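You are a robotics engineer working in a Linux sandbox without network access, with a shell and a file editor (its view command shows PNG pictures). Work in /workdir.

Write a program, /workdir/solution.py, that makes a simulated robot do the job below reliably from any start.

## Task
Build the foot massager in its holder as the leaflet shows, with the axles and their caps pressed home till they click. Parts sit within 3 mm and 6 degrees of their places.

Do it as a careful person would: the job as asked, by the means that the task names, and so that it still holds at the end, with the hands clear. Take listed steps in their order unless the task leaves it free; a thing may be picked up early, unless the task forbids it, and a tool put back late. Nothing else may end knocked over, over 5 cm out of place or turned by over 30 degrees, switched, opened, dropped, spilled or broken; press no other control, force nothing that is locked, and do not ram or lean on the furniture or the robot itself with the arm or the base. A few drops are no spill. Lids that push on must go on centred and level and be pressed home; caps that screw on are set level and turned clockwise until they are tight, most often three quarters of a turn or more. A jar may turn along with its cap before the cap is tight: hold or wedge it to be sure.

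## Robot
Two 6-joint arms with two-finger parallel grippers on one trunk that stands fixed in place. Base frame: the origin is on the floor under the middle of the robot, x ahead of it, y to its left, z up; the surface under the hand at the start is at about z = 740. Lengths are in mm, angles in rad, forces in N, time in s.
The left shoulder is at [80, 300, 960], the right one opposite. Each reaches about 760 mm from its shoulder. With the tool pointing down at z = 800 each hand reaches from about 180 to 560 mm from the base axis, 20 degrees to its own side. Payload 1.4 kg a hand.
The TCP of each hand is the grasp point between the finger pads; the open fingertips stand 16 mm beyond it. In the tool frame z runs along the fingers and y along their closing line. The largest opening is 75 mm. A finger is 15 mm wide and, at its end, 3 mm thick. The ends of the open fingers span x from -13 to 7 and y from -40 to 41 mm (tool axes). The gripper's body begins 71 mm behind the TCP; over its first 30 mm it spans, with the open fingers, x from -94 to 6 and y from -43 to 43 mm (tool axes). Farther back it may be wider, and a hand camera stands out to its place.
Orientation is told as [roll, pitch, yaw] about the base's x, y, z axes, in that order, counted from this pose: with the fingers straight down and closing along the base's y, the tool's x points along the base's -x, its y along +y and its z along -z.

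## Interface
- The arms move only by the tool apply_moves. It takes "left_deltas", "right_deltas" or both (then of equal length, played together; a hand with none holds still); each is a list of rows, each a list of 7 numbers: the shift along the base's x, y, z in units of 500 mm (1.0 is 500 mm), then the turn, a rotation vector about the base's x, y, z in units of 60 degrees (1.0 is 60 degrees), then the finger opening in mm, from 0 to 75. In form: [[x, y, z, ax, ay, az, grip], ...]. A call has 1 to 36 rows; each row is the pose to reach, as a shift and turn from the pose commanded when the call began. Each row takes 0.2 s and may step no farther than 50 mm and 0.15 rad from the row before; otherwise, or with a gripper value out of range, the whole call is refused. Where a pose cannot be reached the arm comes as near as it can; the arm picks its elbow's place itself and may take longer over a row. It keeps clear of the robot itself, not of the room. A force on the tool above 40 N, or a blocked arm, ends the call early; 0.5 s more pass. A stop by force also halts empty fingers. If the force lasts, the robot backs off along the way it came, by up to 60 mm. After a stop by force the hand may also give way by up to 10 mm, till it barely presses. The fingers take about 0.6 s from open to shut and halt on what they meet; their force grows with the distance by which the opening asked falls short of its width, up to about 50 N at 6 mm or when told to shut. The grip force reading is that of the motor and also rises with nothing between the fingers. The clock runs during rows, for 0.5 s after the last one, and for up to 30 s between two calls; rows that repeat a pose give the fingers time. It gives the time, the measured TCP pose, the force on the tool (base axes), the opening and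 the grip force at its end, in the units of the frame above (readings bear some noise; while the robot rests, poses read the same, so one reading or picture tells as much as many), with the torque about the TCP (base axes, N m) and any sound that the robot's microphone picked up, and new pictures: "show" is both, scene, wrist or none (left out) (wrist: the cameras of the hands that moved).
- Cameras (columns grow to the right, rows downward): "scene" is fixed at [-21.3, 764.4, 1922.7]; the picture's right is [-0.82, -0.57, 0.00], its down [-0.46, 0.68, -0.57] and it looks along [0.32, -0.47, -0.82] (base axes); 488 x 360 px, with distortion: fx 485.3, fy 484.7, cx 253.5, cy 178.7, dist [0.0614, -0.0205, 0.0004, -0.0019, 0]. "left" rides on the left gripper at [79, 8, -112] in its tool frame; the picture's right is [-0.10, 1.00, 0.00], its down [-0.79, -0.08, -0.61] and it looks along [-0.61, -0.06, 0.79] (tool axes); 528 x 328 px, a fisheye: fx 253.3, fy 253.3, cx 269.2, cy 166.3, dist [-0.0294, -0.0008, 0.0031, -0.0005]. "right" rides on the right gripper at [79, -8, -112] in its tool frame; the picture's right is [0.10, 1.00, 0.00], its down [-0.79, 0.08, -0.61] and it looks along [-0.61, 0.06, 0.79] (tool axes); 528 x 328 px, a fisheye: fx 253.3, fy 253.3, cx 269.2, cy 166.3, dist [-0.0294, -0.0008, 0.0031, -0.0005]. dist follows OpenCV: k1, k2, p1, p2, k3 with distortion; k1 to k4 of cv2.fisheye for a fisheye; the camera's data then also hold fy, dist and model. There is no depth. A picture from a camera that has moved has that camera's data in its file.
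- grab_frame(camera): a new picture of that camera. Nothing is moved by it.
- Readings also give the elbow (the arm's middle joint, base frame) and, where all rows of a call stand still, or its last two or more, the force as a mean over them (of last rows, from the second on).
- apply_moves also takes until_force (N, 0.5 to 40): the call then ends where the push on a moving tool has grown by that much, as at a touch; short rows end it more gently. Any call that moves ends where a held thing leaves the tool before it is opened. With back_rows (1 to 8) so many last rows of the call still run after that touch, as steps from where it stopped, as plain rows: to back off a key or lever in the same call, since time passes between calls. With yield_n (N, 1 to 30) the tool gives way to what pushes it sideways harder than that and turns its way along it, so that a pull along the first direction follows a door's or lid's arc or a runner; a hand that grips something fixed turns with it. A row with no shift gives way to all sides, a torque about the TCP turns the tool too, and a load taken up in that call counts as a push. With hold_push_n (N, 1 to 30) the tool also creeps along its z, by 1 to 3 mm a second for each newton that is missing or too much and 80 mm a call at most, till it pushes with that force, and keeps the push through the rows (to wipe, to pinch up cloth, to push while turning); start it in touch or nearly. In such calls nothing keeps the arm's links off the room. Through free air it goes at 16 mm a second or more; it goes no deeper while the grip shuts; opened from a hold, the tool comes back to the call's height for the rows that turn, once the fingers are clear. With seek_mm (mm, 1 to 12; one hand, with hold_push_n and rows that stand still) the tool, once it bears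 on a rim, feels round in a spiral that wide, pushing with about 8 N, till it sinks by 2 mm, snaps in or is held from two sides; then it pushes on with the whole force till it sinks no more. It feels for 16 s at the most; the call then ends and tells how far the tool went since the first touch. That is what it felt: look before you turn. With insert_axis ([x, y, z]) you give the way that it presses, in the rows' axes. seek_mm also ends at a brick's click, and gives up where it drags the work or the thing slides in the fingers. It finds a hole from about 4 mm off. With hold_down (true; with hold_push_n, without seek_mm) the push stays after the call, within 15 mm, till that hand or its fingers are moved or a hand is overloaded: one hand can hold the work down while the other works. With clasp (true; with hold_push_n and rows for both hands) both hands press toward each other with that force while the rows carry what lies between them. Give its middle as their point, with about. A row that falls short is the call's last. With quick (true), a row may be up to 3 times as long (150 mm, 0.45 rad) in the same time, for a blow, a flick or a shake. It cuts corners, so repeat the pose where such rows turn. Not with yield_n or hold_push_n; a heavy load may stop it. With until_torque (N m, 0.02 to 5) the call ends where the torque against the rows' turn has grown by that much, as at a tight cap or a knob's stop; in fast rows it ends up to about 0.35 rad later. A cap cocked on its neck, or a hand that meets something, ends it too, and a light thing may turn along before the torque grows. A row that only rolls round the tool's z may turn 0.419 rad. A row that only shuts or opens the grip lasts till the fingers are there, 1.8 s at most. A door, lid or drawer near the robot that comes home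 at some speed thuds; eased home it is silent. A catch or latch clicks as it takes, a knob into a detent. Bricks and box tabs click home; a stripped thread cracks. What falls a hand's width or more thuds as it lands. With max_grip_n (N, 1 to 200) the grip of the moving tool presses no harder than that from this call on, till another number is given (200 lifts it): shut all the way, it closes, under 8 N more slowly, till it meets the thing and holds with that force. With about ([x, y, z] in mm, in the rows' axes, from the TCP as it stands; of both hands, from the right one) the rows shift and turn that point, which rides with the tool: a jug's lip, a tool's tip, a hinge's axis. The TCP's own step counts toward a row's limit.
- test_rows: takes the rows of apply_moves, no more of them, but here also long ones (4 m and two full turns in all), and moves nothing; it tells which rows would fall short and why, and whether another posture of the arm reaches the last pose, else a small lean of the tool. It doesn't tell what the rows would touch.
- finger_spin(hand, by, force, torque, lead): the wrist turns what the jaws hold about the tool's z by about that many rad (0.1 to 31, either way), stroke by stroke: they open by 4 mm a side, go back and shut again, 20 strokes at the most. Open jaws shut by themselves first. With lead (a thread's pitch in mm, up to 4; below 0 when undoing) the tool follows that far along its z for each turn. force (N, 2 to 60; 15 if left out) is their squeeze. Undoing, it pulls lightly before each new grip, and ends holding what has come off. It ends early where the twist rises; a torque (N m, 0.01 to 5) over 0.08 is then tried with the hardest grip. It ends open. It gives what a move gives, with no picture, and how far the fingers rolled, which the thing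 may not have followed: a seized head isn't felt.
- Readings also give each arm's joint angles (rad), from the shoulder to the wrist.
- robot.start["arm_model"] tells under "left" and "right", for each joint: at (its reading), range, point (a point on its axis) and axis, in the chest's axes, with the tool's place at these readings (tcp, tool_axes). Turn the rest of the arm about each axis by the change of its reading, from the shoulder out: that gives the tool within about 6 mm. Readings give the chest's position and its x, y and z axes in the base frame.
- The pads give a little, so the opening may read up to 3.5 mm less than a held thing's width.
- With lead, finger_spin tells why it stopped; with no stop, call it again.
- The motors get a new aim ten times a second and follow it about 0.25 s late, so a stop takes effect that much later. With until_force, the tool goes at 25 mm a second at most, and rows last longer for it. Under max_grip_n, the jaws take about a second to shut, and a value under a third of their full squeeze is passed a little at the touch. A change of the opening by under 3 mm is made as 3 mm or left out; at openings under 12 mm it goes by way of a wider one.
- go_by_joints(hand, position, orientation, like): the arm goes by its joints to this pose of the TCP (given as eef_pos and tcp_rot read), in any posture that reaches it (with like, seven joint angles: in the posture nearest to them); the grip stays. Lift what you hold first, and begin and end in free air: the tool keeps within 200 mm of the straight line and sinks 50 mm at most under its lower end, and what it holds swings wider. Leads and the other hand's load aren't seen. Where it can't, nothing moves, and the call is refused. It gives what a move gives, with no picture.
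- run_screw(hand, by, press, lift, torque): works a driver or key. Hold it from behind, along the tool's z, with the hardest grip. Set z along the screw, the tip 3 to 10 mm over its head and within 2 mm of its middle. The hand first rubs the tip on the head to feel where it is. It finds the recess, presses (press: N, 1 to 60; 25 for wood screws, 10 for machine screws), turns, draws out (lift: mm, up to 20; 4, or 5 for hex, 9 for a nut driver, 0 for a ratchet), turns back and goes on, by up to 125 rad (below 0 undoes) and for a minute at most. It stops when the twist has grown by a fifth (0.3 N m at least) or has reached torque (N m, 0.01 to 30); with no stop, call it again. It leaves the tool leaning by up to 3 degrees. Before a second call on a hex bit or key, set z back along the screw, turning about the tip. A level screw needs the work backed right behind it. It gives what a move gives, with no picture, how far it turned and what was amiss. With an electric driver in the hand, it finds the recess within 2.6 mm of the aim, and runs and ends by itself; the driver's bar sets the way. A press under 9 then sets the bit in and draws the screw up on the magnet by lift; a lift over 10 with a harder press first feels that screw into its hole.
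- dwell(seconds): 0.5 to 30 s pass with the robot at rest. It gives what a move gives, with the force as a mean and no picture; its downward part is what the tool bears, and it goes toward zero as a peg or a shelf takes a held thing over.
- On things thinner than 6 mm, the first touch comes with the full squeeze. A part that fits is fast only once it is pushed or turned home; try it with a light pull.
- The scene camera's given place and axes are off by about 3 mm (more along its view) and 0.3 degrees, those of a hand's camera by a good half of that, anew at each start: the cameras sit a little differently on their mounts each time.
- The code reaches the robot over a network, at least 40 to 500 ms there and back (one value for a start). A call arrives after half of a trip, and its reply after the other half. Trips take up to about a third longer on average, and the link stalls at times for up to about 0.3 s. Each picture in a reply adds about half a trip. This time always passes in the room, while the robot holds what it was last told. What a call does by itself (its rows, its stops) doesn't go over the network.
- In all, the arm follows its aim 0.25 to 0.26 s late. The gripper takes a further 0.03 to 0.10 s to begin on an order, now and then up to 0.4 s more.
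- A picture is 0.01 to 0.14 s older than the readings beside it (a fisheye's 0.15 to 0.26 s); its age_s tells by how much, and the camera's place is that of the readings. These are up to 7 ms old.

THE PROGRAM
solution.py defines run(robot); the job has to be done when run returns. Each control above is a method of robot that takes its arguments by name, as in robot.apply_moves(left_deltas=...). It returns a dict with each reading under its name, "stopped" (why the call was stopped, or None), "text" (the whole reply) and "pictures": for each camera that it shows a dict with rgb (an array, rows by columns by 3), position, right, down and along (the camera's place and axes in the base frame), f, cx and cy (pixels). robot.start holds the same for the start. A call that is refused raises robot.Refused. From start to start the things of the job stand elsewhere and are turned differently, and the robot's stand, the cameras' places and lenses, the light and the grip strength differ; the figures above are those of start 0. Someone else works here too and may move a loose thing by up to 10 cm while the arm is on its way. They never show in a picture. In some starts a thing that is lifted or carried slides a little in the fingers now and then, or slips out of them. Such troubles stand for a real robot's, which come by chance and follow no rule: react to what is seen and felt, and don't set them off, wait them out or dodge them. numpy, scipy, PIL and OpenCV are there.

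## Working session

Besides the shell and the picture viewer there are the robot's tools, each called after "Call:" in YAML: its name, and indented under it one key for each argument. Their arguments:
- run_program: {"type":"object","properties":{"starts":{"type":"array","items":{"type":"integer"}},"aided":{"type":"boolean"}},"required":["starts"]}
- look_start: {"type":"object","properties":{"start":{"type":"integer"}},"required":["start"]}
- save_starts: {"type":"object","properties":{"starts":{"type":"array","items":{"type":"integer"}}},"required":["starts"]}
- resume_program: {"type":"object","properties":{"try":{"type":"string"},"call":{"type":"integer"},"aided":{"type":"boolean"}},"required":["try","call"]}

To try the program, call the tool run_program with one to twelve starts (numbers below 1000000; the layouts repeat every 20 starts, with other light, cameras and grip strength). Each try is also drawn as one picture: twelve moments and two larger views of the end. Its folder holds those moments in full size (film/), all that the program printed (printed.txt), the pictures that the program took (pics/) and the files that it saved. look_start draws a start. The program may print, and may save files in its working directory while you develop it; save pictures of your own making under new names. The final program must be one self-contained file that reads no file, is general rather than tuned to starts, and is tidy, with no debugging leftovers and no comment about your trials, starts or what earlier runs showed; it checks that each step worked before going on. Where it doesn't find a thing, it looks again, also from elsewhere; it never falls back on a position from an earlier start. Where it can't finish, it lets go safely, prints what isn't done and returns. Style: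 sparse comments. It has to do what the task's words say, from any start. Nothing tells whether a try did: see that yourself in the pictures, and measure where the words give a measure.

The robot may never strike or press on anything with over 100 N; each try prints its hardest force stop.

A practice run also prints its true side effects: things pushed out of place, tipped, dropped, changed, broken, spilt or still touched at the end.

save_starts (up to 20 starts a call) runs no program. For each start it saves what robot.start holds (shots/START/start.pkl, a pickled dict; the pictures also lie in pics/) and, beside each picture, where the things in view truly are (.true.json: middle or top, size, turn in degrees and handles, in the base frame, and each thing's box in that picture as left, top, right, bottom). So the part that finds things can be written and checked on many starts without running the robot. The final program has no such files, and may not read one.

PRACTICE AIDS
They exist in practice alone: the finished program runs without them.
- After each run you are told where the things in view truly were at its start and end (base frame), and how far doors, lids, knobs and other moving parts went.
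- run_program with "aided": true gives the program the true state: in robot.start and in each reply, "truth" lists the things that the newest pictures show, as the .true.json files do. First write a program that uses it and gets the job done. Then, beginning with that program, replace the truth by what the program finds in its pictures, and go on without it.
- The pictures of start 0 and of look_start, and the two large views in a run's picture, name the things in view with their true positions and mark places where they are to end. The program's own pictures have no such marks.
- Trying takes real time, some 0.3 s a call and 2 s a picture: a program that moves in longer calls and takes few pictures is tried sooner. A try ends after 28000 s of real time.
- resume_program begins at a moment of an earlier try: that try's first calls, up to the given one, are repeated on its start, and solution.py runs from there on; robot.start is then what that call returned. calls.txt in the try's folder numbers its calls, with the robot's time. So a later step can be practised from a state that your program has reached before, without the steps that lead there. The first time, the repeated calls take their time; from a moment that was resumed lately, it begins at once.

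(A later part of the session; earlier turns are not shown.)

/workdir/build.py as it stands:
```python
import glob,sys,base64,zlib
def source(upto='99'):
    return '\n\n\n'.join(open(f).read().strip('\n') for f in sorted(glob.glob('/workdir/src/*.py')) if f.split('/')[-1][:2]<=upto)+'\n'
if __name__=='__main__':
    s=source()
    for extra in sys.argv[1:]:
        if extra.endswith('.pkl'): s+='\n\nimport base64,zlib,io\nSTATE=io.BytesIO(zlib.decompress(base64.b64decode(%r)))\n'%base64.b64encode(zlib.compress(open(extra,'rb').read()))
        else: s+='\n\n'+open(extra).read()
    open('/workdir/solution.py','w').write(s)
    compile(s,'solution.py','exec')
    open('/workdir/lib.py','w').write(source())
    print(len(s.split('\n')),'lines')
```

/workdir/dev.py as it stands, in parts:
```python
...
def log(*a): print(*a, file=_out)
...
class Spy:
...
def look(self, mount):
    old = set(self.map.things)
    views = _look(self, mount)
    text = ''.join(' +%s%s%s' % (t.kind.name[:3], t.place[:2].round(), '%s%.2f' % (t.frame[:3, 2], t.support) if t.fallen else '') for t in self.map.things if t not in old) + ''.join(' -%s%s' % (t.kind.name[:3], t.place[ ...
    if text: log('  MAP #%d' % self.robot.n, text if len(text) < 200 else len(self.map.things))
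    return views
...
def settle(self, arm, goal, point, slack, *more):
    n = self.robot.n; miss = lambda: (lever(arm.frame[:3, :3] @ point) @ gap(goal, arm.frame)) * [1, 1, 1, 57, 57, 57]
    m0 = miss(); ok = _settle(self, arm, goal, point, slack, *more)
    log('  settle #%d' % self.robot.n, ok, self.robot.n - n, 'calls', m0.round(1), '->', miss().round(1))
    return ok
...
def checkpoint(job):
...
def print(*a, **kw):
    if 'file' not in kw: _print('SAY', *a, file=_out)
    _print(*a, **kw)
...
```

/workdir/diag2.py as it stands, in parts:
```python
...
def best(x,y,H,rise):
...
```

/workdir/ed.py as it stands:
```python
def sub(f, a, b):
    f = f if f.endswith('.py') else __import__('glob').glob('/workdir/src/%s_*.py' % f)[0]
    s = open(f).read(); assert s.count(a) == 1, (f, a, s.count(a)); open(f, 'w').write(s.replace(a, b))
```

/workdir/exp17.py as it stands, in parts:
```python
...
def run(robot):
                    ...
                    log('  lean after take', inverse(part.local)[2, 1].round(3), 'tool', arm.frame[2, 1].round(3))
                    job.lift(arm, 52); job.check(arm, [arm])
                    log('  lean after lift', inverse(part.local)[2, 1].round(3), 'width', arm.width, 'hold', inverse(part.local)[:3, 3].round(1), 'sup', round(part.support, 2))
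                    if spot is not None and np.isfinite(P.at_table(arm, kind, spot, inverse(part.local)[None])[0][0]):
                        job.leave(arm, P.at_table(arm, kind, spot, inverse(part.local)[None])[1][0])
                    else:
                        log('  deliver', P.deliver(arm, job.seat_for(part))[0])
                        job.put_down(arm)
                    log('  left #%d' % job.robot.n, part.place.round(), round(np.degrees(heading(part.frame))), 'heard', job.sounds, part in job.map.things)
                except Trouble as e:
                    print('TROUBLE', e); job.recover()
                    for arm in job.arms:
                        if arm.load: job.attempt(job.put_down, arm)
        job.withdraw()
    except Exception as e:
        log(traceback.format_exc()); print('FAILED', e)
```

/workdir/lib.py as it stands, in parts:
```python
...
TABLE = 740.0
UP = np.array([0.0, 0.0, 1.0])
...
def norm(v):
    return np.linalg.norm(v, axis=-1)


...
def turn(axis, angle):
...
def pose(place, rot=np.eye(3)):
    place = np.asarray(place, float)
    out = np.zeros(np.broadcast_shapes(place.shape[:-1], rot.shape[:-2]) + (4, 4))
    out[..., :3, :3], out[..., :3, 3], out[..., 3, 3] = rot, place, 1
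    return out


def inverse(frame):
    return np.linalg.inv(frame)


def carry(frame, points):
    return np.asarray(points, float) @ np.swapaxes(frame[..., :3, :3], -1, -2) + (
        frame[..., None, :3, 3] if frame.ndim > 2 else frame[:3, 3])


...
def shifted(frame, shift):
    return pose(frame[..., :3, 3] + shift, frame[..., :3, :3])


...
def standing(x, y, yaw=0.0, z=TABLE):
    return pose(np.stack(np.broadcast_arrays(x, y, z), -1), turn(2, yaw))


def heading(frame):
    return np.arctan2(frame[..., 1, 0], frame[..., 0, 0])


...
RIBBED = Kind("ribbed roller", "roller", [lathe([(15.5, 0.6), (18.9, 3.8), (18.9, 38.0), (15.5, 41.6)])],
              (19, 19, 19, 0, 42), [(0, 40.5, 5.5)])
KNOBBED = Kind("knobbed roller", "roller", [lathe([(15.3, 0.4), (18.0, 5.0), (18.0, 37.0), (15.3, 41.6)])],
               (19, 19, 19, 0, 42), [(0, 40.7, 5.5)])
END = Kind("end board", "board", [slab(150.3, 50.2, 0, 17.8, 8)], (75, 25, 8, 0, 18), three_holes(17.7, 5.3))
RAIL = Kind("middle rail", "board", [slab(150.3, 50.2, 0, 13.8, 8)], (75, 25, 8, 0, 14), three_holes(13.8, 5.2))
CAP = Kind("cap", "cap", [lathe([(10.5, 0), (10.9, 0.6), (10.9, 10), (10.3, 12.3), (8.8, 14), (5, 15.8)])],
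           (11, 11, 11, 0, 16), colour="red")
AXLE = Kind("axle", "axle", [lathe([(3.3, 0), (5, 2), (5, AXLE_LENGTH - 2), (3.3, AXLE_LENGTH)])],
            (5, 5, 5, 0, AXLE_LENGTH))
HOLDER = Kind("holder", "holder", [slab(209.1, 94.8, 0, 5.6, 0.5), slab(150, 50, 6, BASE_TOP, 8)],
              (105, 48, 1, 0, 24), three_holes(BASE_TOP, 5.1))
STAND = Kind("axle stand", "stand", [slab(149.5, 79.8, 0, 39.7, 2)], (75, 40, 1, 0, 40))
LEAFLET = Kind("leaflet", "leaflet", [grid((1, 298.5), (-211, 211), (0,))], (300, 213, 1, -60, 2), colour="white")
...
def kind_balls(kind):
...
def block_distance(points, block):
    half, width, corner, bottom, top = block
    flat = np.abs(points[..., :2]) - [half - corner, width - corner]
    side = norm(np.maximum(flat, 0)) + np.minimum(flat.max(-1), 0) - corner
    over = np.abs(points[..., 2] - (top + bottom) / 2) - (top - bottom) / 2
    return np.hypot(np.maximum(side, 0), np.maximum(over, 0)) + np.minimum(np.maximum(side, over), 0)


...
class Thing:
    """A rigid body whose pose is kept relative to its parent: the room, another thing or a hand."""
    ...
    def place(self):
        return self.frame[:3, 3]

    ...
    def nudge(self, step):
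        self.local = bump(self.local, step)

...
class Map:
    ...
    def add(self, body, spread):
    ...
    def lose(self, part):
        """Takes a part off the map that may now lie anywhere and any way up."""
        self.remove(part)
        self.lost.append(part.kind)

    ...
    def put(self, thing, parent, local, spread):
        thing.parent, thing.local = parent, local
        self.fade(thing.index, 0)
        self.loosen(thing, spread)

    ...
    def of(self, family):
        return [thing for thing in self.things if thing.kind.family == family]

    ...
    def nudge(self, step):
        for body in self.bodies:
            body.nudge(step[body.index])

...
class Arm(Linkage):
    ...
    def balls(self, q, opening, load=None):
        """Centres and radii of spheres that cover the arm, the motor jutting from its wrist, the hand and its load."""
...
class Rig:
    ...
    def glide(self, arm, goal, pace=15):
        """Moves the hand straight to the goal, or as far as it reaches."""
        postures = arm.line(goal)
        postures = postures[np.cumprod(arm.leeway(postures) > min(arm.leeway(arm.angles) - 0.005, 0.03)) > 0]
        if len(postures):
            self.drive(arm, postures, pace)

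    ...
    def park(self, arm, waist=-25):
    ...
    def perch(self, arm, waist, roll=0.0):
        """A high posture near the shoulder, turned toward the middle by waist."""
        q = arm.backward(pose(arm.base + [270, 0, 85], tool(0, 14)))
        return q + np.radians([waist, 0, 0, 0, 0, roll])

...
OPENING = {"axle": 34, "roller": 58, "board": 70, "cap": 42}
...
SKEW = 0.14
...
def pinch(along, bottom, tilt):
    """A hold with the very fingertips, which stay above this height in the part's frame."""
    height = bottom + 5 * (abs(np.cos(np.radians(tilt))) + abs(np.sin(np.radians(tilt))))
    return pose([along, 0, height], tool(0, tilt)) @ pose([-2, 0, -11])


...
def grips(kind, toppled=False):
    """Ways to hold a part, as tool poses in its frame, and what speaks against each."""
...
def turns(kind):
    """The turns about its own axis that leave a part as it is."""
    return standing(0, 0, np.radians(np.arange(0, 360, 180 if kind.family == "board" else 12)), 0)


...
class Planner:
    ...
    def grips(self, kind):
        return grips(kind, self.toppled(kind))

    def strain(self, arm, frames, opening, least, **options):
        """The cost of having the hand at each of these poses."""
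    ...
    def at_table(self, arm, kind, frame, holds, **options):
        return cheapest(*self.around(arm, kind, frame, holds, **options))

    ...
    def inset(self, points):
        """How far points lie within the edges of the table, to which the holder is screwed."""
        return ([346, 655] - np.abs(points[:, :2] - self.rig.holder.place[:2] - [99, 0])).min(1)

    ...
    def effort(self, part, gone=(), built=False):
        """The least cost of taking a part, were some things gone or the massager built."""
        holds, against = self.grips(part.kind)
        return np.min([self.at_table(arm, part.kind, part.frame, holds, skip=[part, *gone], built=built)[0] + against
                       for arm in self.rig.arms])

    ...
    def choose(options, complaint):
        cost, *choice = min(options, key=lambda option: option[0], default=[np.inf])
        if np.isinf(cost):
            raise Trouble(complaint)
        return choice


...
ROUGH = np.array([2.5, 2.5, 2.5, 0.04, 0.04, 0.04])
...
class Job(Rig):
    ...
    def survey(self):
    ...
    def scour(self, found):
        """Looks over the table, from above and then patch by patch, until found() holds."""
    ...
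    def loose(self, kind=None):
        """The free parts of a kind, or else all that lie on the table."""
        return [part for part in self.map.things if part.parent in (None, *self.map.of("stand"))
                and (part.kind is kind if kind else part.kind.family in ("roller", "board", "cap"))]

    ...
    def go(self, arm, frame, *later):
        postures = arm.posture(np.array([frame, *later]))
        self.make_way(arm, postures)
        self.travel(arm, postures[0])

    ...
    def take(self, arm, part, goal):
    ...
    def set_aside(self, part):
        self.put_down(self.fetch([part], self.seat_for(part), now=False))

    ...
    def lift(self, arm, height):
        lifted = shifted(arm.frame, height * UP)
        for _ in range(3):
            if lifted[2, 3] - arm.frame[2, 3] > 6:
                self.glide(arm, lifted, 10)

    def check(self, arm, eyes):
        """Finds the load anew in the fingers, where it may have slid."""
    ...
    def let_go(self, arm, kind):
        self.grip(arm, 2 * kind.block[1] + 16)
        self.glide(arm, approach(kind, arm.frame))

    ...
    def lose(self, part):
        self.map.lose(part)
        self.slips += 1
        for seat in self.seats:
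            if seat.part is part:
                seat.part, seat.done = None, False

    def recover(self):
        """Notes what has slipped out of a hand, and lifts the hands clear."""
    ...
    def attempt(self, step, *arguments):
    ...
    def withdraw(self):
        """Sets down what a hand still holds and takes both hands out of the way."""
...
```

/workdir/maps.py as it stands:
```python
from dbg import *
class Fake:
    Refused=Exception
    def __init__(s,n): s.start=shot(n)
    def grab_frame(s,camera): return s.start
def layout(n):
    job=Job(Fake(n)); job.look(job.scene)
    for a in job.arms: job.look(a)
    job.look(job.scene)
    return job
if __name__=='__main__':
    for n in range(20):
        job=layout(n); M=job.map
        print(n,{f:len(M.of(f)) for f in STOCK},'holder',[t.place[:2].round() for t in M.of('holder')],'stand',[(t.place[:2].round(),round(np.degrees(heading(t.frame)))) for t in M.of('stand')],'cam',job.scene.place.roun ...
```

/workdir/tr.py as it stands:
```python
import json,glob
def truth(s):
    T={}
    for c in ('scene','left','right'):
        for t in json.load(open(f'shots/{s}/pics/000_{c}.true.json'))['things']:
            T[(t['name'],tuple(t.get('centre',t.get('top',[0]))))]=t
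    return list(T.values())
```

```bash
cd /workdir && for s in 6 2; do grep -v "^  look\|^  settle\|CHECKPOINT" runs/047_start$s/log.txt | cut -c1-200; echo; done
```

```text
  MAP #4 23
  registered left [-6.1  2.4  6.9] [-0.6 -3.2 -2.4]
  registered left [1.  9.7 1.6] [ 0.2 -0.2 -0.1]
  registered right [ 0.5 15.5 16.5] [ 3.8 -2.2  0.2]
  registered right [-3.9 -8.1  2. ] [-0.7  0.1 -0.4]
  registered right [-1.5 -4.9  3.4] [-0.1 -0.2  0. ]
SURVEY #23 {'holder': 1, 'stand': 1, 'board': 2, 'roller': 12, 'cap': 3, 'axle': 3, 'leaflet': 1} 6
SKEW #24 middle rail right [ 632. -287.  740.] hold [16.  2. 21.] [ 0.43  0.64 -0.64] -0.14
  registered right [-7.6  1.6 -8.9] [-0.4  1.1  0.3]
  width 49.6 in hand [26.13  0.57  1.4 ] [-0.76 -0.14 -0.64] 0.27
  lean after take -0.138 tool -0.141
  lean after lift -0.135 width 49.6 hold [15.9  2.5 22.2] sup 0.5
  registered right [-1.   1.6  2.2] [-0.6  0.2  0.4]
  left #43 [ 614. -243.  740.] 69 heard  True
SKEW #44 end board right [407.  56. 740.] hold [17. -3. 22.] [ 0.44  0.48 -0.76] 0.14
  width 49.6 in hand [27.66 -1.58  6.12] [-0.65  0.1  -0.75] 0.81
  lean after take 0.099 tool 0.14
  registered right [-0.5  1.8  2.5] [ 0.3 -0.6 -0.3]
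  lean after lift 0.094 width 49.6 hold [16.9 -0.6 22.7] sup 0.79
RELAY leave [395. 120. 740.]
  deliver leave
RELAY leave [395. 120. 740.]
  left #63 [394. 119. 740.] 30 heard  True
SKEW #64 middle rail right [ 614. -243.  740.] hold [-29.   3.  22.] [ 0.33  0.56 -0.76] -0.14
  width 49.6 in hand [-5.86  0.04 36.32] [-0.65 -0.13 -0.74] 0.33
  lean after take -0.132 tool -0.137
  lean after lift -0.13 width 49.6 hold [-28.8   2.9  24. ] sup 0.6
RELAY leave [275. 210. 740.]
  deliver leave
RELAY leave [275. 210. 740.]
  registered right [-3.3  0.5 -4.2] [ 0.2 -0.8  1. ]
  left #83 [276. 209. 740.] 90 heard  True
SKEW #84 end board left [393. 119. 740.] hold [18.  3. 22.] [ 0.55  0.19 -0.81] -0.14
  registered left [-3.3  1.9 -0.3] [-0.1 -0.2  0.4]
  width 50.3 in hand [25.76  2.25  8.54] [-0.57 -0.13 -0.81] 0.9
  lean after take -0.133 tool -0.139
  lean after lift -0.106 width 50.0 hold [16.  -0.  22.7] sup 0.89
RELAY leave [425.  90. 740.]
  deliver leave
RELAY leave [425.  90. 740.]
  left #110 [423.  92. 740.] 29 heard  True
SKEW #111 middle rail left [276. 209. 740.] hold [-23.  -3.  22.] [-0.14 -0.17 -0.98] -0.14
  width 49.6 in hand [25.24  2.47 17.99] [-0.17 -0.15 -0.97] 0.87
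  lean after take -0.146 tool -0.143
  lean after lift -0.147 width 49.6 hold [-21.7  -0.7  22.2] sup 0.83
RELAY leave [425. 210. 740.]
  deliver leave
RELAY leave [425. 210. 740.]
  left #140 [422. 211. 740.] -150 heard  True
SKEW #141 end board left [422.  92. 740.] hold [17.  3. 22.] [ 0.61  0.22 -0.76] -0.14
  width 49.6 in hand [27.49  2.31  5.47] [-0.65 -0.09 -0.76] 0.9
  lean after take -0.09 tool -0.139
  lean after lift -0.088 width 49.6 hold [17.2 -0.4 22.1] sup 0.9
RELAY leave [485.  15. 740.]
  deliver leave
RELAY leave [485.  15. 740.]
  left #158 [485.  16. 740.] 0 heard  True

  MAP #5 22
  registered left [ 4.3  3.4 12.5] [ 1.8 -3.9 -3.9]
  registered left [-6.7  8.  -1.1] [-0.1 -0.2  0.7]
  MAP #11  +cap[170. -31.]
  registered right [3.7 3.5 5.5] [-1.7 -1.4  0.6]
  registered right [5.1 1.7 3.7] [-0.1 -0.2 -0.2]
SURVEY #23 {'holder': 1, 'stand': 1, 'board': 2, 'roller': 12, 'cap': 3, 'axle': 3, 'leaflet': 1} 6
SKEW #24 middle rail left [243.  -1. 740.] hold [-53.  -2.  21.] [-0.1  -0.76 -0.64] -0.14
  width 49.6 in hand [ 50.8   -0.24 -25.88] [-0.76 -0.14 -0.64] 0.62
  lean after take -0.139 tool -0.143
  lean after lift -0.13 width 49.6 hold [-52.1  -3.6  21.9] sup 0.3
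  registered left [ 0.  -0.7 -1.8] [0.2 0.2 0.2]
  left #53 [554. 570. 740.] -89 heard  True
SKEW #54 end board left [231. 381. 740.] hold [-24.  -3.  23.] [-0.14  0.26 -0.96] 0.14
  width 50.0 in hand [-16.01  -2.98  29.77] [-0.26  0.13 -0.96] 0.92
  lean after take 0.128 tool 0.129
  lean after lift 0.12 width 49.9 hold [-22.9   0.3  24.5] sup 0.96
RELAY leave [515. 180. 740.]
  deliver leave
RELAY leave [515. 180. 740.]
  left #77 [513. 181. 740.] -30 heard  True
SKEW #78 middle rail left [552. 569. 740.] hold [-19.  -3.  23.] [ 0.11  0.5  -0.86] -0.14
  registered left [-5.  -1.3  1.2] [1.4 0.3 0.4]
  registered left [ 2.  -4.   2.3] [ 0.2 -0.5 -0.2]
  width 49.3 in hand [30.11 -1.22  7.51] [-0.51 -0.08 -0.86] 0.92
  lean after take -0.082 tool -0.147
  lean after lift -0.084 width 49.3 hold [-22.2  -3.   21.6] sup 0.95
  deliver fit
RELAY leave [530. 435. 740.]
  registered left [-1.8  0.9  2. ] [ 0.3 -0.9  0.3]
  left #96 [531. 435. 740.] -150 heard  True
SKEW #97 end board left [513. 181. 740.] hold [53. -2. 21.] [ 0.71 -0.31 -0.64] 0.14
  width 49.9 in hand [ 51.2   -2.65 -26.18] [-0.77  0.11 -0.63] 0.79
  lean after take 0.107 tool 0.139
  lean after lift 0.102 width 49.8 hold [52.7  0.7 22.9] sup 0.83
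RELAY leave [515. 180. 740.]
  deliver leave
RELAY leave [515. 180. 740.]
  left #116 [514. 178. 740.] -30 heard  True
SKEW #117 middle rail left [530. 434. 740.] hold [-17.  -3.  22.] [ 0.66  0.27 -0.7 ] -0.14
  registered left [-0.8 -1.4  3.7] [ 1.7 -2.4  0.7]
  width 49.6 in hand [27.73 -0.62  4.3 ] [-0.71 -0.14 -0.69] 0.57
  lean after take -0.136 tool -0.141
  registered thing [0.9 0.1 1.1] [-0.1  2.7  0.3]
  lean after lift -0.137 width 49.6 hold [-16.4  -3.8  22.2] sup 0.67
RELAY leave [560. 375. 740.]
  deliver leave
RELAY leave [560. 375. 740.]
  registered thing [ 1.5 -0.1  1.9] [ 0.5  3.5 -0.3]
  registered left [-2.7  1.1  1.1] [-0.1 -0.2 -0.1]
  left #137 [560. 374. 740.] -150 heard  True
SKEW #138 end board left [514. 178. 740.] hold [55. -3. 22.] [ 0.55 -0.19 -0.81] 0.14
  registered left [-5.6  0.2 -3.1] [ 0.3  1.1 -0.1]
  registered left [ 5.1 -0.6  3.8] [-0.6  0.   0.1]
  width 50.5 in hand [ 57.56  -2.44 -13.48] [-0.57  0.14 -0.81] 0.9
  lean after take 0.138 tool 0.14
  lean after lift 0.105 width 49.8 hold [54.7  0.6 23.5] sup 0.77
RELAY leave [500. 225. 740.]
  deliver leave
RELAY leave [500. 225. 740.]
  left #156 [500. 225. 740.] -30 heard  True
```

```bash
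cd /workdir && cat > t26.py <<'E'
from dry import *
O=[o for n in range(20) for o in pickle.load(open('/tmp/mc%d.pkl'%n,'rb')) if o[3]>8]
K={k.name:k for k in (RIBBED,KNOBBED,END,RAIL,CAP,HOLDER,STAND,LEAFLET,AXLE)}
for n,name,f,e,e2,things in O:
    job=Job(Fake(n)); M=job.map
    for k,fr in things: M.add(Thing(K[k],fr),np.ones(6))
    job.holder=M.of('holder')[0]
    for a in job.arms: a.q=job.perch(a,-25); a.nudge(np.zeros(len(a.index)))
    part=M.add(Thing(K[name],f),np.ones(6))
    row=[]
    if K[name].family!='board':
        for t in (-70,-60,-50,-40,65,70):
            H=np.array([pinch(0,2 if part.kind is CAP else 25,t),pinch(0,2 if part.kind is CAP else 32,t)]); c=np.min([job.plan.at_table(a,part.kind,f,H,skip=[part])[0] for a in job.arms],0)
            row.append('%d:%s'%(t,c))
    print(n,name,f[:2,3].round(),round(np.degrees(heading(f))),'%.1f'%job.plan.effort(part),*row,flush=True)
E
python3 t26.py; cat runs/03[0-9]_start*/log.txt 2>/dev/null | grep -E "width (4[7-9]|5[0-2])" | sed 's/.*\] \[//; s/\].*//' | awk '{print ($2<0?-$2:$2)}' | sort -n | uniq -c | tr '\n' ';'; grep -n "JOINT_LOW\|JOINT_HIGH" src/40*.py | head -4
```

```text
2 middle rail [229. -40.] -91 5.6
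2 middle rail [200.  39.] -91 inf
2 middle rail [166. -49.] -91 inf
2 middle rail [189.  15.] -91 inf
2 middle rail [215.  62.] -91 inf
2 middle rail [165. -57.] -91 inf
2 middle rail [219.  77.] -91 13.6
2 middle rail [202.  -9.] -91 inf
2 middle rail [217.  83.] -91 18.0
2 middle rail [166.  60.] -91 inf
2 middle rail [191. -10.] -91 inf
2 knobbed roller [ 161. -180.] -95 inf -70:[inf inf] -60:[inf inf] -50:[inf inf] -40:[inf inf] 65:[inf inf] 70:[inf inf]
2 end board [198. 316.] -90 inf
2 end board [188. 299.] -90 inf
2 end board [226. 303.] -90 7.1
5 middle rail [216.  86.] 84 7.6
5 middle rail [209.  50.] 84 inf
5 middle rail [200.  13.] 84 inf
5 middle rail [222.  60.] 84 5.6
5 middle rail [224.  37.] 84 5.4
5 knobbed roller [149. 163.] 155 inf -70:[inf inf] -60:[inf inf] -50:[inf inf] -40:[inf inf] 65:[inf inf] 70:[inf inf]
5 cap [155. -39.] -2 inf -70:[inf inf] -60:[inf inf] -50:[inf inf] -40:[inf inf] 65:[inf inf] 70:[inf inf]
6 middle rail [ 644. -318.] 63 5.3
6 middle rail [ 623. -205.] 63 5.8
6 cap [ 770. -497.] 1 inf -70:[inf inf] -60:[inf inf] -50:[inf inf] -40:[inf inf] 65:[inf inf] 70:[inf inf]
11 knobbed roller [737. -84.] -83 inf -70:[inf inf] -60:[inf inf] -50:[inf inf] -40:[inf inf] 65:[ inf 8.83] 70:[inf inf]
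11 knobbed roller [725. -49.] -83 inf -70:[inf inf] -60:[inf inf] -50:[inf inf] -40:[inf inf] 65:[ inf 9.66] 70:[inf inf]
14 knobbed roller [ 170. -206.] -74 inf -70:[inf inf] -60:[inf inf] -50:[inf inf] -40:[inf inf] 65:[inf inf] 70:[inf inf]
15 middle rail [194. 101.] -115 5.4
15 middle rail [196.  78.] -115 5.4
15 middle rail [197. 136.] -115 5.4
15 knobbed roller [164. -84.] -124 inf -70:[inf inf] -60:[inf inf] -50:[inf inf] -40:[inf inf] 65:[inf inf] 70:[inf inf]
18 middle rail [ 225. -188.] 85 5.4
18 middle rail [ 226. -130.] 85 5.3
      3 -0.;      7 0.;     14 0.01;      2 0.02;      1 0.03;1:JOINT_LOW = np.array([-2.583, -1.536, 0.40, -1.536, 0.035, -2.059])
2:JOINT_HIGH = np.array([3.019, 2.059, 3.054, 1.536, 3.107, 2.059])
89:        return np.minimum(q - JOINT_LOW, JOINT_HIGH - q).min(-1)
```

```bash
cd /workdir && cat > t27.py <<'E'
from dry import *
O=[o for n in range(20) for o in pickle.load(open('/tmp/mc%d.pkl'%n,'rb')) if o[3]>8 and o[2][0,3]<300]
K={k.name:k for k in (RIBBED,KNOBBED,END,RAIL,CAP,HOLDER,STAND,LEAFLET,AXLE)}
for n,name,f,e,e2,things in O:
    if K[name].family=='board': continue
    job=Job(Fake(n)); M=job.map
    for k,fr in things: M.add(Thing(K[k],fr),np.ones(6))
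    job.holder=M.of('holder')[0]
    for a in job.arms: a.q=job.perch(a,-25); a.nudge(np.zeros(len(a.index)))
    part=M.add(Thing(K[name],f),np.ones(6)); kind=part.kind
    row=[]
    for t in (-70,-60,-50,-40,-30,-20,0,20,40,50,60):
        H=pinch(0,2 if kind is CAP else 25,t); fr=f@turns(kind)@H; best=[]
        for a in job.arms:
            c=job.plan.strain(a,fr,OPENING[kind.family],3,skip=[part])
            c2=np.maximum(c,job.plan.strain(a,shifted(fr,np.array([50,0,45])),OPENING[kind.family],3,skip=[part]))
            best.append((c.min(),c2.min()))
        row.append('%d:%.0f/%.0f'%(t,*np.min(best,0)))
    print(n,name,f[:2,3].round(),*row,flush=True)
E
python3 t27.py; python3 - <<'E'
import sys; sys.path.insert(0,'/workdir')
from tr import truth
import numpy as np
for n in range(20):
    T=truth(n); p=np.array([t['centre'] for t in T]); k=p[:,0].argmin(); r=np.minimum(np.hypot(p[:,0]-80,p[:,1]-300),np.hypot(p[:,0]-80,p[:,1]+300)); j=r.argmax()
    print(n,'nearest',T[k]['name'],p[k,:2],'farthest',T[j]['name'],p[j,:2],round(r[j]))
E
```

```text
2 knobbed roller [ 161. -180.] -70:inf/inf -60:inf/inf -50:5/5 -40:1/1 -30:4/4 -20:inf/inf 0:inf/inf 20:inf/inf 40:inf/inf 50:inf/inf 60:inf/inf
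5 knobbed roller [149. 163.] -70:inf/inf -60:inf/inf -50:inf/inf -40:inf/inf -30:inf/inf -20:inf/inf 0:inf/inf 20:inf/inf 40:inf/inf 50:inf/inf 60:inf/inf
5 cap [155. -39.] -70:inf/inf -60:inf/inf -50:inf/inf -40:inf/inf -30:1/1 -20:8/8 0:inf/inf 20:inf/inf 40:inf/inf 50:inf/inf 60:inf/inf
14 knobbed roller [ 170. -206.] -70:inf/inf -60:inf/inf -50:5/5 -40:1/1 -30:1/1 -20:2/2 0:inf/inf 20:inf/inf 40:inf/inf 50:inf/inf 60:inf/inf
15 knobbed roller [164. -84.] -70:inf/inf -60:inf/inf -50:6/6 -40:2/4 -30:4/6 -20:11/11 0:inf/inf 20:inf/inf 40:inf/inf 50:inf/inf 60:inf/inf
0 nearest knobbed roller [ 243. -188.] farthest knobbed roller [539. -27.] 534
1 nearest knobbed roller [ 245. -144.] farthest ribbed roller [584.  97.] 543
2 nearest knobbed roller [ 214. -158.] farthest ribbed roller [509. -26.] 509
3 nearest ribbed roller [ 245. -273.] farthest ribbed roller [570.  53.] 549
4 nearest knobbed roller [ 259. -180.] farthest knobbed roller [541. -66.] 517
5 nearest end board [214. 465.] farthest ribbed roller [533.  14.] 536
6 nearest ribbed roller [ 296. -217.] farthest ribbed roller [610. -20.] 599
7 nearest ribbed roller [369. 199.] farthest ribbed roller [658. -38.] 635
8 nearest knobbed roller [206. 210.] farthest wooden axle [ 664. -112.] 614
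9 nearest knobbed roller [ 191. -286.] farthest ribbed roller [575.  -9.] 574
10 nearest knobbed roller [ 297. -142.] farthest knobbed roller [ 687. -321.] 607
11 nearest ribbed roller [270. 344.] farthest knobbed roller [ 715. -137.] 656
12 nearest end board [321.  89.] farthest knobbed roller [645.  -4.] 638
13 nearest knobbed roller [327. 227.] farthest knobbed roller [600.  52.] 576
14 nearest knobbed roller [ 221. -199.] farthest ribbed roller [542.  27.] 537
15 nearest knobbed roller [ 191. -149.] farthest wooden axle [ 535. -134.] 484
16 nearest ribbed roller [ 294. -107.] farthest knobbed roller [557.  -8.] 559
17 nearest middle rail [314.  97.] farthest knobbed roller [ 667. -305.] 587
18 nearest knobbed roller [243. 255.] farthest ribbed roller [567. -88.] 531
19 nearest ribbed roller [ 244. -112.] farthest knobbed roller [ 628. -578.] 614
```

```bash
cd /workdir && grep -n "def shifted" -A6 src/10*.py && python3 - <<'E'
from ed import sub
sub('80','(0.7 * SKEW if kind.family == "board" else 0.5)','(SKEW / 2 if kind.family == "board" else 0.5)')
sub('80','''        found += [(pinch(0, 25, tilt), 1.5) for tilt in (-20, 0, 20, 30, 40, 45, 50, 55, 60)]
''','''        found += [(pinch(0, 25, tilt), 1.5) for tilt in (-20, 0, 20, 30, 40, 45, 50, 55, 60)]
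        found += [(pinch(0, 31, tilt), 6) for tilt in (62, 65)]
''')
sub('80','''def approach(kind, frames):
''','''def raised(frames, height):
    """Tool poses higher by this much; from under the edge of the robot's shelf they back out along the fingers."""
    under = np.clip((195 - frames[..., :1, 3]) / 15, 0, 1) * (frames[..., 2:3, 3] < 800)
    back = frames[..., :3, 2] * [1, 1, 0] / np.minimum(frames[..., 2:3, 2], -0.7)
    return shifted(frames, height * (UP + under * back))


def approach(kind, frames):
''')
sub('80','''    return shifted(frames, {"roller": 55, "board": 45, "cap": 36}[kind.family] * UP)''','''    return raised(frames, {"roller": 55, "board": 45, "cap": 36}[kind.family])''')
sub('80','''shifted(frames, (30 if kind is CAP else 50) * UP)):''','''raised(frames, 30 if kind is CAP else 50)):''')
sub('90','''        lifted = shifted(arm.frame, height * UP)
''','''        lifted = raised(arm.frame, height)
''')
E
python3 t26.py | grep -v "rail\|board" | cut -c1-50
cat > exp18.py <<'E'
# practice only: parts put at the limits of reach, then fetched from there
def run(robot):
    import traceback
    job = Job(Spy(robot)); P = job.plan
    try:
        job.survey(); checkpoint(job)
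        near = lambda x: [standing(x, y) for y in np.arange(-220, 221, 20)]
        far = lambda r: [standing(*(a.base[:2] + r * turn(2, w)[:2, 0])) for a in job.arms for w in np.arange(-0.5, 0.8, 0.08) * a.sign]
        for kind, spots in ((KNOBBED, near(166)), (CAP, near(158)), (RIBBED, far(705)), (RIBBED, near(172)), (KNOBBED, far(700))):
            try:
                job.look(job.scene)
                holds, against = P.grips(kind); balls = kind_balls(kind)
                spots = [f for f in spots if P.inset(f[None, :3, 3]).min() > 18 and all(np.all(block_distance(carry(inverse(t.frame) @ f, balls[:, :3]), t.kind.block) > balls[:, 3] + 25) for t in job.map.things)]
                options = []
                for arm in job.arms:
                    there = np.array([P.at_table(arm, kind, f, holds)[0] for f in spots]).reshape(-1, len(holds))
                    for part in job.loose(kind) if len(spots) else ():
                        cost, frames = P.at_table(arm, kind, part.frame, holds, skip=[part])
                        c = cost + there; i, k = np.unravel_index(c.argmin(), c.shape)
                        options.append((c.min(), arm, part, frames[k], spots[i]))
                arm, part, goal, spot = P.choose(options, 'none')
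                log('PUT #%d' % job.robot.n, kind.name, arm.side, part.place.round(), 'to', spot[:3, 3].round(), goal[:3, 2])
                job.sounds = ''
                job.take(arm, part, goal); job.lift(arm, 52)
                end = P.choose(zip(*P.at_table(arm, kind, spot, inverse(part.local)[None])), 'no way down')[0]
                job.go(arm, raised(end, 45), end)
                job.check(arm, [arm]); spot = end @ part.local
                job.glide(arm, raised(end, 6)); job.settle(arm, shifted(end, -1 * UP), np.zeros(3), ROUGH)
                job.map.put(part, None, pose(np.r_[part.place[:2], TABLE], spot[:3, :3]), [3, 3, 0.15, 0.002, 0.002, 0.06])
                arm.load = None; job.let_go(arm, kind); job.look(arm)
                log('  left #%d' % job.robot.n, part.place.round(), 'heard', job.sounds, part in job.map.things)
                job.park(arm); at = part.place.copy(); job.map.lose(part); job.slips += 1
                job.look(job.scene); job.scour(lambda: not job.map.lost)
                part = min(job.loose(kind), key=lambda t: norm(t.place - at))
                log('  found #%d' % job.robot.n, part.place.round(), part.fallen)
                job.set_aside(part)
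                log('  back #%d' % job.robot.n, part.place.round(), 'heard', job.sounds)
            except Trouble as e:
                print('TROUBLE', e); job.recover()
                for arm in job.arms:
                    if arm.load: job.attempt(job.put_down, arm)
        job.withdraw()
    except Exception as e:
        log(traceback.format_exc()); print('FAILED', e)
E
python3 build.py dev.py exp18.py
```

```text
72:def shifted(frame, shift):
73-    return pose(frame[..., :3, 3] + shift, frame[..., :3, :3])
74-
75-
76-def gap(frame, other):
77-    """The step that bumps other onto frame."""
78-    rot = frame[..., :3, :3] @ np.swapaxes(other[..., :3, :3], -1, -2)
2 knobbed roller [ 161. -180.] -95 8.9 -70:[inf in
5 knobbed roller [149. 163.] 155 inf -70:[inf inf]
5 cap [155. -39.] -2 1.9 -70:[inf inf] -60:[inf in
6 cap [ 770. -497.] 1 inf -70:[inf inf] -60:[inf i
11 knobbed roller [737. -84.] -83 16.8 -70:[inf in
11 knobbed roller [725. -49.] -83 17.6 -70:[inf in
14 knobbed roller [ 170. -206.] -74 2.5 -70:[inf i
15 knobbed roller [164. -84.] -124 7.9 -70:[inf in
2426 lines
```

Call:
run_program:
  starts: [4,15]

```text
start 4: the program ran to its end; ended at 403 s after 172 calls; force stops 0; side effects: none; picture: runs/048_start4/film.png
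truly, at the start (base frame, mm): ribbed roller middle [460.0, 92.0, 761.0], turned -59.0 degrees; knobbed roller middle [368.0, -384.0, 761.0], turned 82.0 degrees; ribbed roller middle [501.0, 167.0, 761.0], turned 113.0 degrees; knobbed roller middle [526.0, -256.0, 761.0], turned -128.0 degrees; ribbed roller middle [508.0, 280.0, 761.0], turned -136.0 degrees; knobbed roller middle [535.0, 76.0, 761.0], turned -149.0 degrees; middle rail middle [291.0, -10.0, 747.0], turned -139.0 degrees; knobbed roller middle [259.0, -180.0, 761.0], turned -86.0 degrees; ribbed roller middle [564.0, 151.0, 761.0], turned 165.0 degrees; knobbed roller middle [260.0, -390.0, 761.0], turned 113.0 degrees; ribbed roller middle [362.0, -294.0, 761.0], turned -41.0 degrees; knobbed roller middle [541.0, -66.0, 761.0], turned -6.0 degrees; ribbed roller middle [574.0, -170.0, 761.0], turned -97.0 degrees; end board middle [277.0, 177.0, 749.0], turned -98.0 degrees; wooden axle middle [548.0, -355.0, 860.0], turned -113.0 degrees; wooden axle middle [530.0, -399.0, 860.0], turned -113.0 degrees
truly, at the end (base frame, mm): ribbed roller middle [460.0, 92.0, 761.0], turned -59.0 degrees; knobbed roller middle [368.0, -384.0, 761.0], turned 82.0 degrees; ribbed roller middle [501.0, 167.0, 761.0], turned 113.0 degrees; knobbed roller middle [526.0, -256.0, 761.0], turned -128.0 degrees; ribbed roller middle [508.0, 280.0, 761.0], turned -136.0 degrees; knobbed roller middle [535.0, 76.0, 761.0], turned -149.0 degrees; middle rail middle [291.0, -10.0, 747.0], turned -139.0 degrees; knobbed roller middle [259.0, -180.0, 761.0], turned -86.0 degrees; ribbed roller middle [564.0, 151.0, 761.0], turned 165.0 degrees; knobbed roller middle [260.0, -390.0, 761.0], turned 113.0 degrees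; ribbed roller middle [362.0, -294.0, 761.0], turned -41.0 degrees; knobbed roller middle [358.0, 118.0, 761.0], turned 5.0 degrees; ribbed roller middle [410.0, -427.0, 758.0], turned 151.0 degrees; end board middle [277.0, 177.0, 749.0], turned -98.0 degrees; wooden axle middle [548.0, -355.0, 860.0], turned -113.0 degrees; wooden axle middle [530.0, -399.0, 860.0], turned -113.0 degrees
TROUBLE none
TROUBLE none
TROUBLE none

start 15: the program ran to its end; ended at 312 s after 148 calls; force stops 0; side effects: none; picture: runs/048_start15/film.png
truly, at the start (base frame, mm): ribbed roller middle [368.0, 305.0, 761.0], turned 114.0 degrees; knobbed roller middle [314.0, -112.0, 761.0], turned -102.0 degrees; ribbed roller middle [326.0, 424.0, 761.0], turned -69.0 degrees; knobbed roller middle [191.0, -149.0, 761.0], turned -124.0 degrees; ribbed roller middle [421.0, 224.0, 761.0], turned -63.0 degrees; knobbed roller middle [525.0, 178.0, 761.0], turned 79.0 degrees; middle rail middle [221.0, 118.0, 747.0], turned -115.0 degrees; knobbed roller middle [406.0, -314.0, 761.0], turned -138.0 degrees; ribbed roller middle [467.0, 111.0, 761.0], turned 11.0 degrees; knobbed roller middle [379.0, -223.0, 761.0], turned 127.0 degrees; ribbed roller middle [250.0, -388.0, 761.0], turned 96.0 degrees; knobbed roller middle [352.0, 224.0, 761.0], turned 106.0 degrees; ribbed roller middle [455.0, 337.0, 761.0], turned -102.0 degrees; end board middle [221.0, 310.0, 749.0], turned -142.0 degrees; wooden axle middle [535.0, -134.0, 860.0], turned -76.0 degrees; wooden axle middle [547.0, -181.0, 860.0], turned -76.0 degrees
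truly, at the end (base frame, mm): ribbed roller middle [368.0, 305.0, 761.0], turned 114.0 degrees; knobbed roller middle [314.0, -112.0, 761.0], turned -102.0 degrees; ribbed roller middle [174.0, 200.0, 761.0], turned -179.0 degrees; knobbed roller middle [191.0, -149.0, 761.0], turned -124.0 degrees; ribbed roller middle [421.0, 224.0, 761.0], turned -63.0 degrees; knobbed roller middle [525.0, 178.0, 761.0], turned 79.0 degrees; middle rail middle [221.0, 118.0, 747.0], turned -115.0 degrees; knobbed roller middle [381.0, -434.0, 761.0], turned 34.0 degrees; ribbed roller middle [636.0, -115.0, 761.0], turned -28.0 degrees; knobbed roller middle [379.0, -223.0, 761.0], turned 127.0 degrees; ribbed roller middle [250.0, -388.0, 761.0], turned 96.0 degrees; knobbed roller middle [352.0, 224.0, 761.0], turned 106.0 degrees; ribbed roller middle [455.0, 337.0, 761.0], turned -102.0 degrees; end board middle [221.0, 310.0, 749.0], turned -142.0 degrees; wooden axle middle [535.0, -134.0, 860.0], turned -76.0 degrees; wooden axle middle [547.0, -181.0, 860.0], turned -76.0 degrees
TROUBLE the right arm was stopped (out of reach)
TROUBLE the right arm has no free way
TROUBLE the right arm has no free way
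TROUBLE the right arm has no free way
```

```bash
cd /workdir && for s in 4 15; do grep -v "^  look\|^  settle\|CHECKPOINT\|registered" runs/048_start$s/log.txt | cut -c1-260; echo; done
```

```text
  MAP #5 22
  MAP #7  +rib[501. 171.]
SURVEY #24 {'holder': 1, 'stand': 1, 'board': 2, 'roller': 12, 'cap': 3, 'axle': 3, 'leaflet': 1} 6
SAY TROUBLE none
SAY TROUBLE none
PUT #27 ribbed roller right [ 573. -171.  740.] to [ 679. -638.  740.] [ 0.66  0.48 -0.57]
  width 35.8 in hand [25.65  0.8  27.23] [-0.83  0.   -0.56] 0.34
  left #51 [ 679. -638.  740.] heard  True
  MAP #95  +rib[ 684. -638.][ 0. -0.  1.]1.00
  found #95 [ 684. -638.  740.] True
ASIDE ribbed roller [ 684. -638.  740.]
PLAN #95 the ribbed roller at 140 mm over hole 3 right [ 684. -638.  740.] [ 0.77 -0.39 -0.5 ]
  width 35.8 in hand [30.02  0.05 26.32] [-0.87  0.   -0.5 ] 0.55
RELAY leave [ 420. -417.  759.]
  back #125 [ 417. -412.  759.] heard 
SAY TROUBLE none
PUT #128 knobbed roller right [541. -69. 740.] to [ 595. -151.  740.] [ 0.62  0.18 -0.77]
  width 36.5 in hand [21.7   1.11 34.94] [-0.66  0.01 -0.75] 0.43
  left #144 [ 597. -151.  740.] heard  True
  MAP #149  +kno[ 612. -133.][-0.6 -0.8 -0. ]0.84
  found #149 [ 612. -133.  759.] True
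ASIDE knobbed roller [ 612. -133.  759.]
PLAN #149 the knobbed roller at 140 mm over hole 2 right [ 612. -133.  759.] [ 0.24  0.31 -0.92]
  width 37.1 in hand [-22.82   0.97  12.09] [ 0.92  0.01 -0.39] 0.2
RELAY leave [376. 138. 759.]
  back #170 [371. 137. 759.] heard 

  MAP #5 22
  MAP #7  +kno[ 185. -149.]
SURVEY #24 {'holder': 1, 'stand': 1, 'board': 2, 'roller': 12, 'cap': 3, 'axle': 3, 'leaflet': 1} 6
PUT #25 knobbed roller right [ 406. -314.  740.] to [ 166. -220.  740.] [ 0.05  0.5  -0.87]
  width 35.4 in hand [-16.47   0.31  26.62] [ 0.49 -0.05 -0.87] 0.54
   #37 ["right hand out of reach, approached as far as the arm can: row 2 (row 2: the arm would meet the robot's body; short by 12.0 mm and 0.0 rad)"]
SAY TROUBLE the right arm was stopped (out of reach)
RELAY leave [ 380. -435.  740.]
PUT #49 cap right [257. -76. 740.] to [ 158. -220.  740.] [ 0.06 -0.5  -0.87]
  width 20.6 in hand [-2.3  -0.94 21.34] [ 0.5   0.   -0.87] 0.95
  left #68 [ 160. -219.  740.] heard  True
  MAP #83  +cap[ 156. -221.][ 0. -0.  1.]0.42
  found #83 [ 156. -221.  740.] True
ASIDE cap [ 156. -221.  740.]
PLAN #83 the cap at 201 mm over hole 3 right [ 156. -221.  740.] [-0.5  -0.   -0.87]
  width 20.6 in hand [-3.14  2.26 20.18] [ 0.51 -0.01 -0.86] 0.0
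RELAY leave [ 260. -255.  740.]
  back #100 [ 258. -254.  740.] heard 
PUT #101 ribbed roller right [464. 113. 740.] to [ 634. -110.  740.] [ 0.77 -0.01 -0.64]
  width 36.5 in hand [24.64 -1.11 31.45] [-0.76  0.01 -0.65] 0.51
  left #120 [ 635. -112.  740.] heard  True
SAY TROUBLE the right arm has no free way
PUT #123 ribbed roller left [322. 426. 740.] to [172. 200. 740.] [ 0.18 -0.47 -0.87]
  width 35.5 in hand [-15.39  -0.69  26.11] [ 0.48  0.02 -0.88] 0.85
  left #140 [172. 201. 740.] heard  True
SAY TROUBLE the right arm has no free way
PUT #145 knobbed roller left [ 312. -111.  740.] to [699. 585. 740.] [ 0.14 -0.81 -0.57]
SAY TROUBLE the right arm has no free way
```

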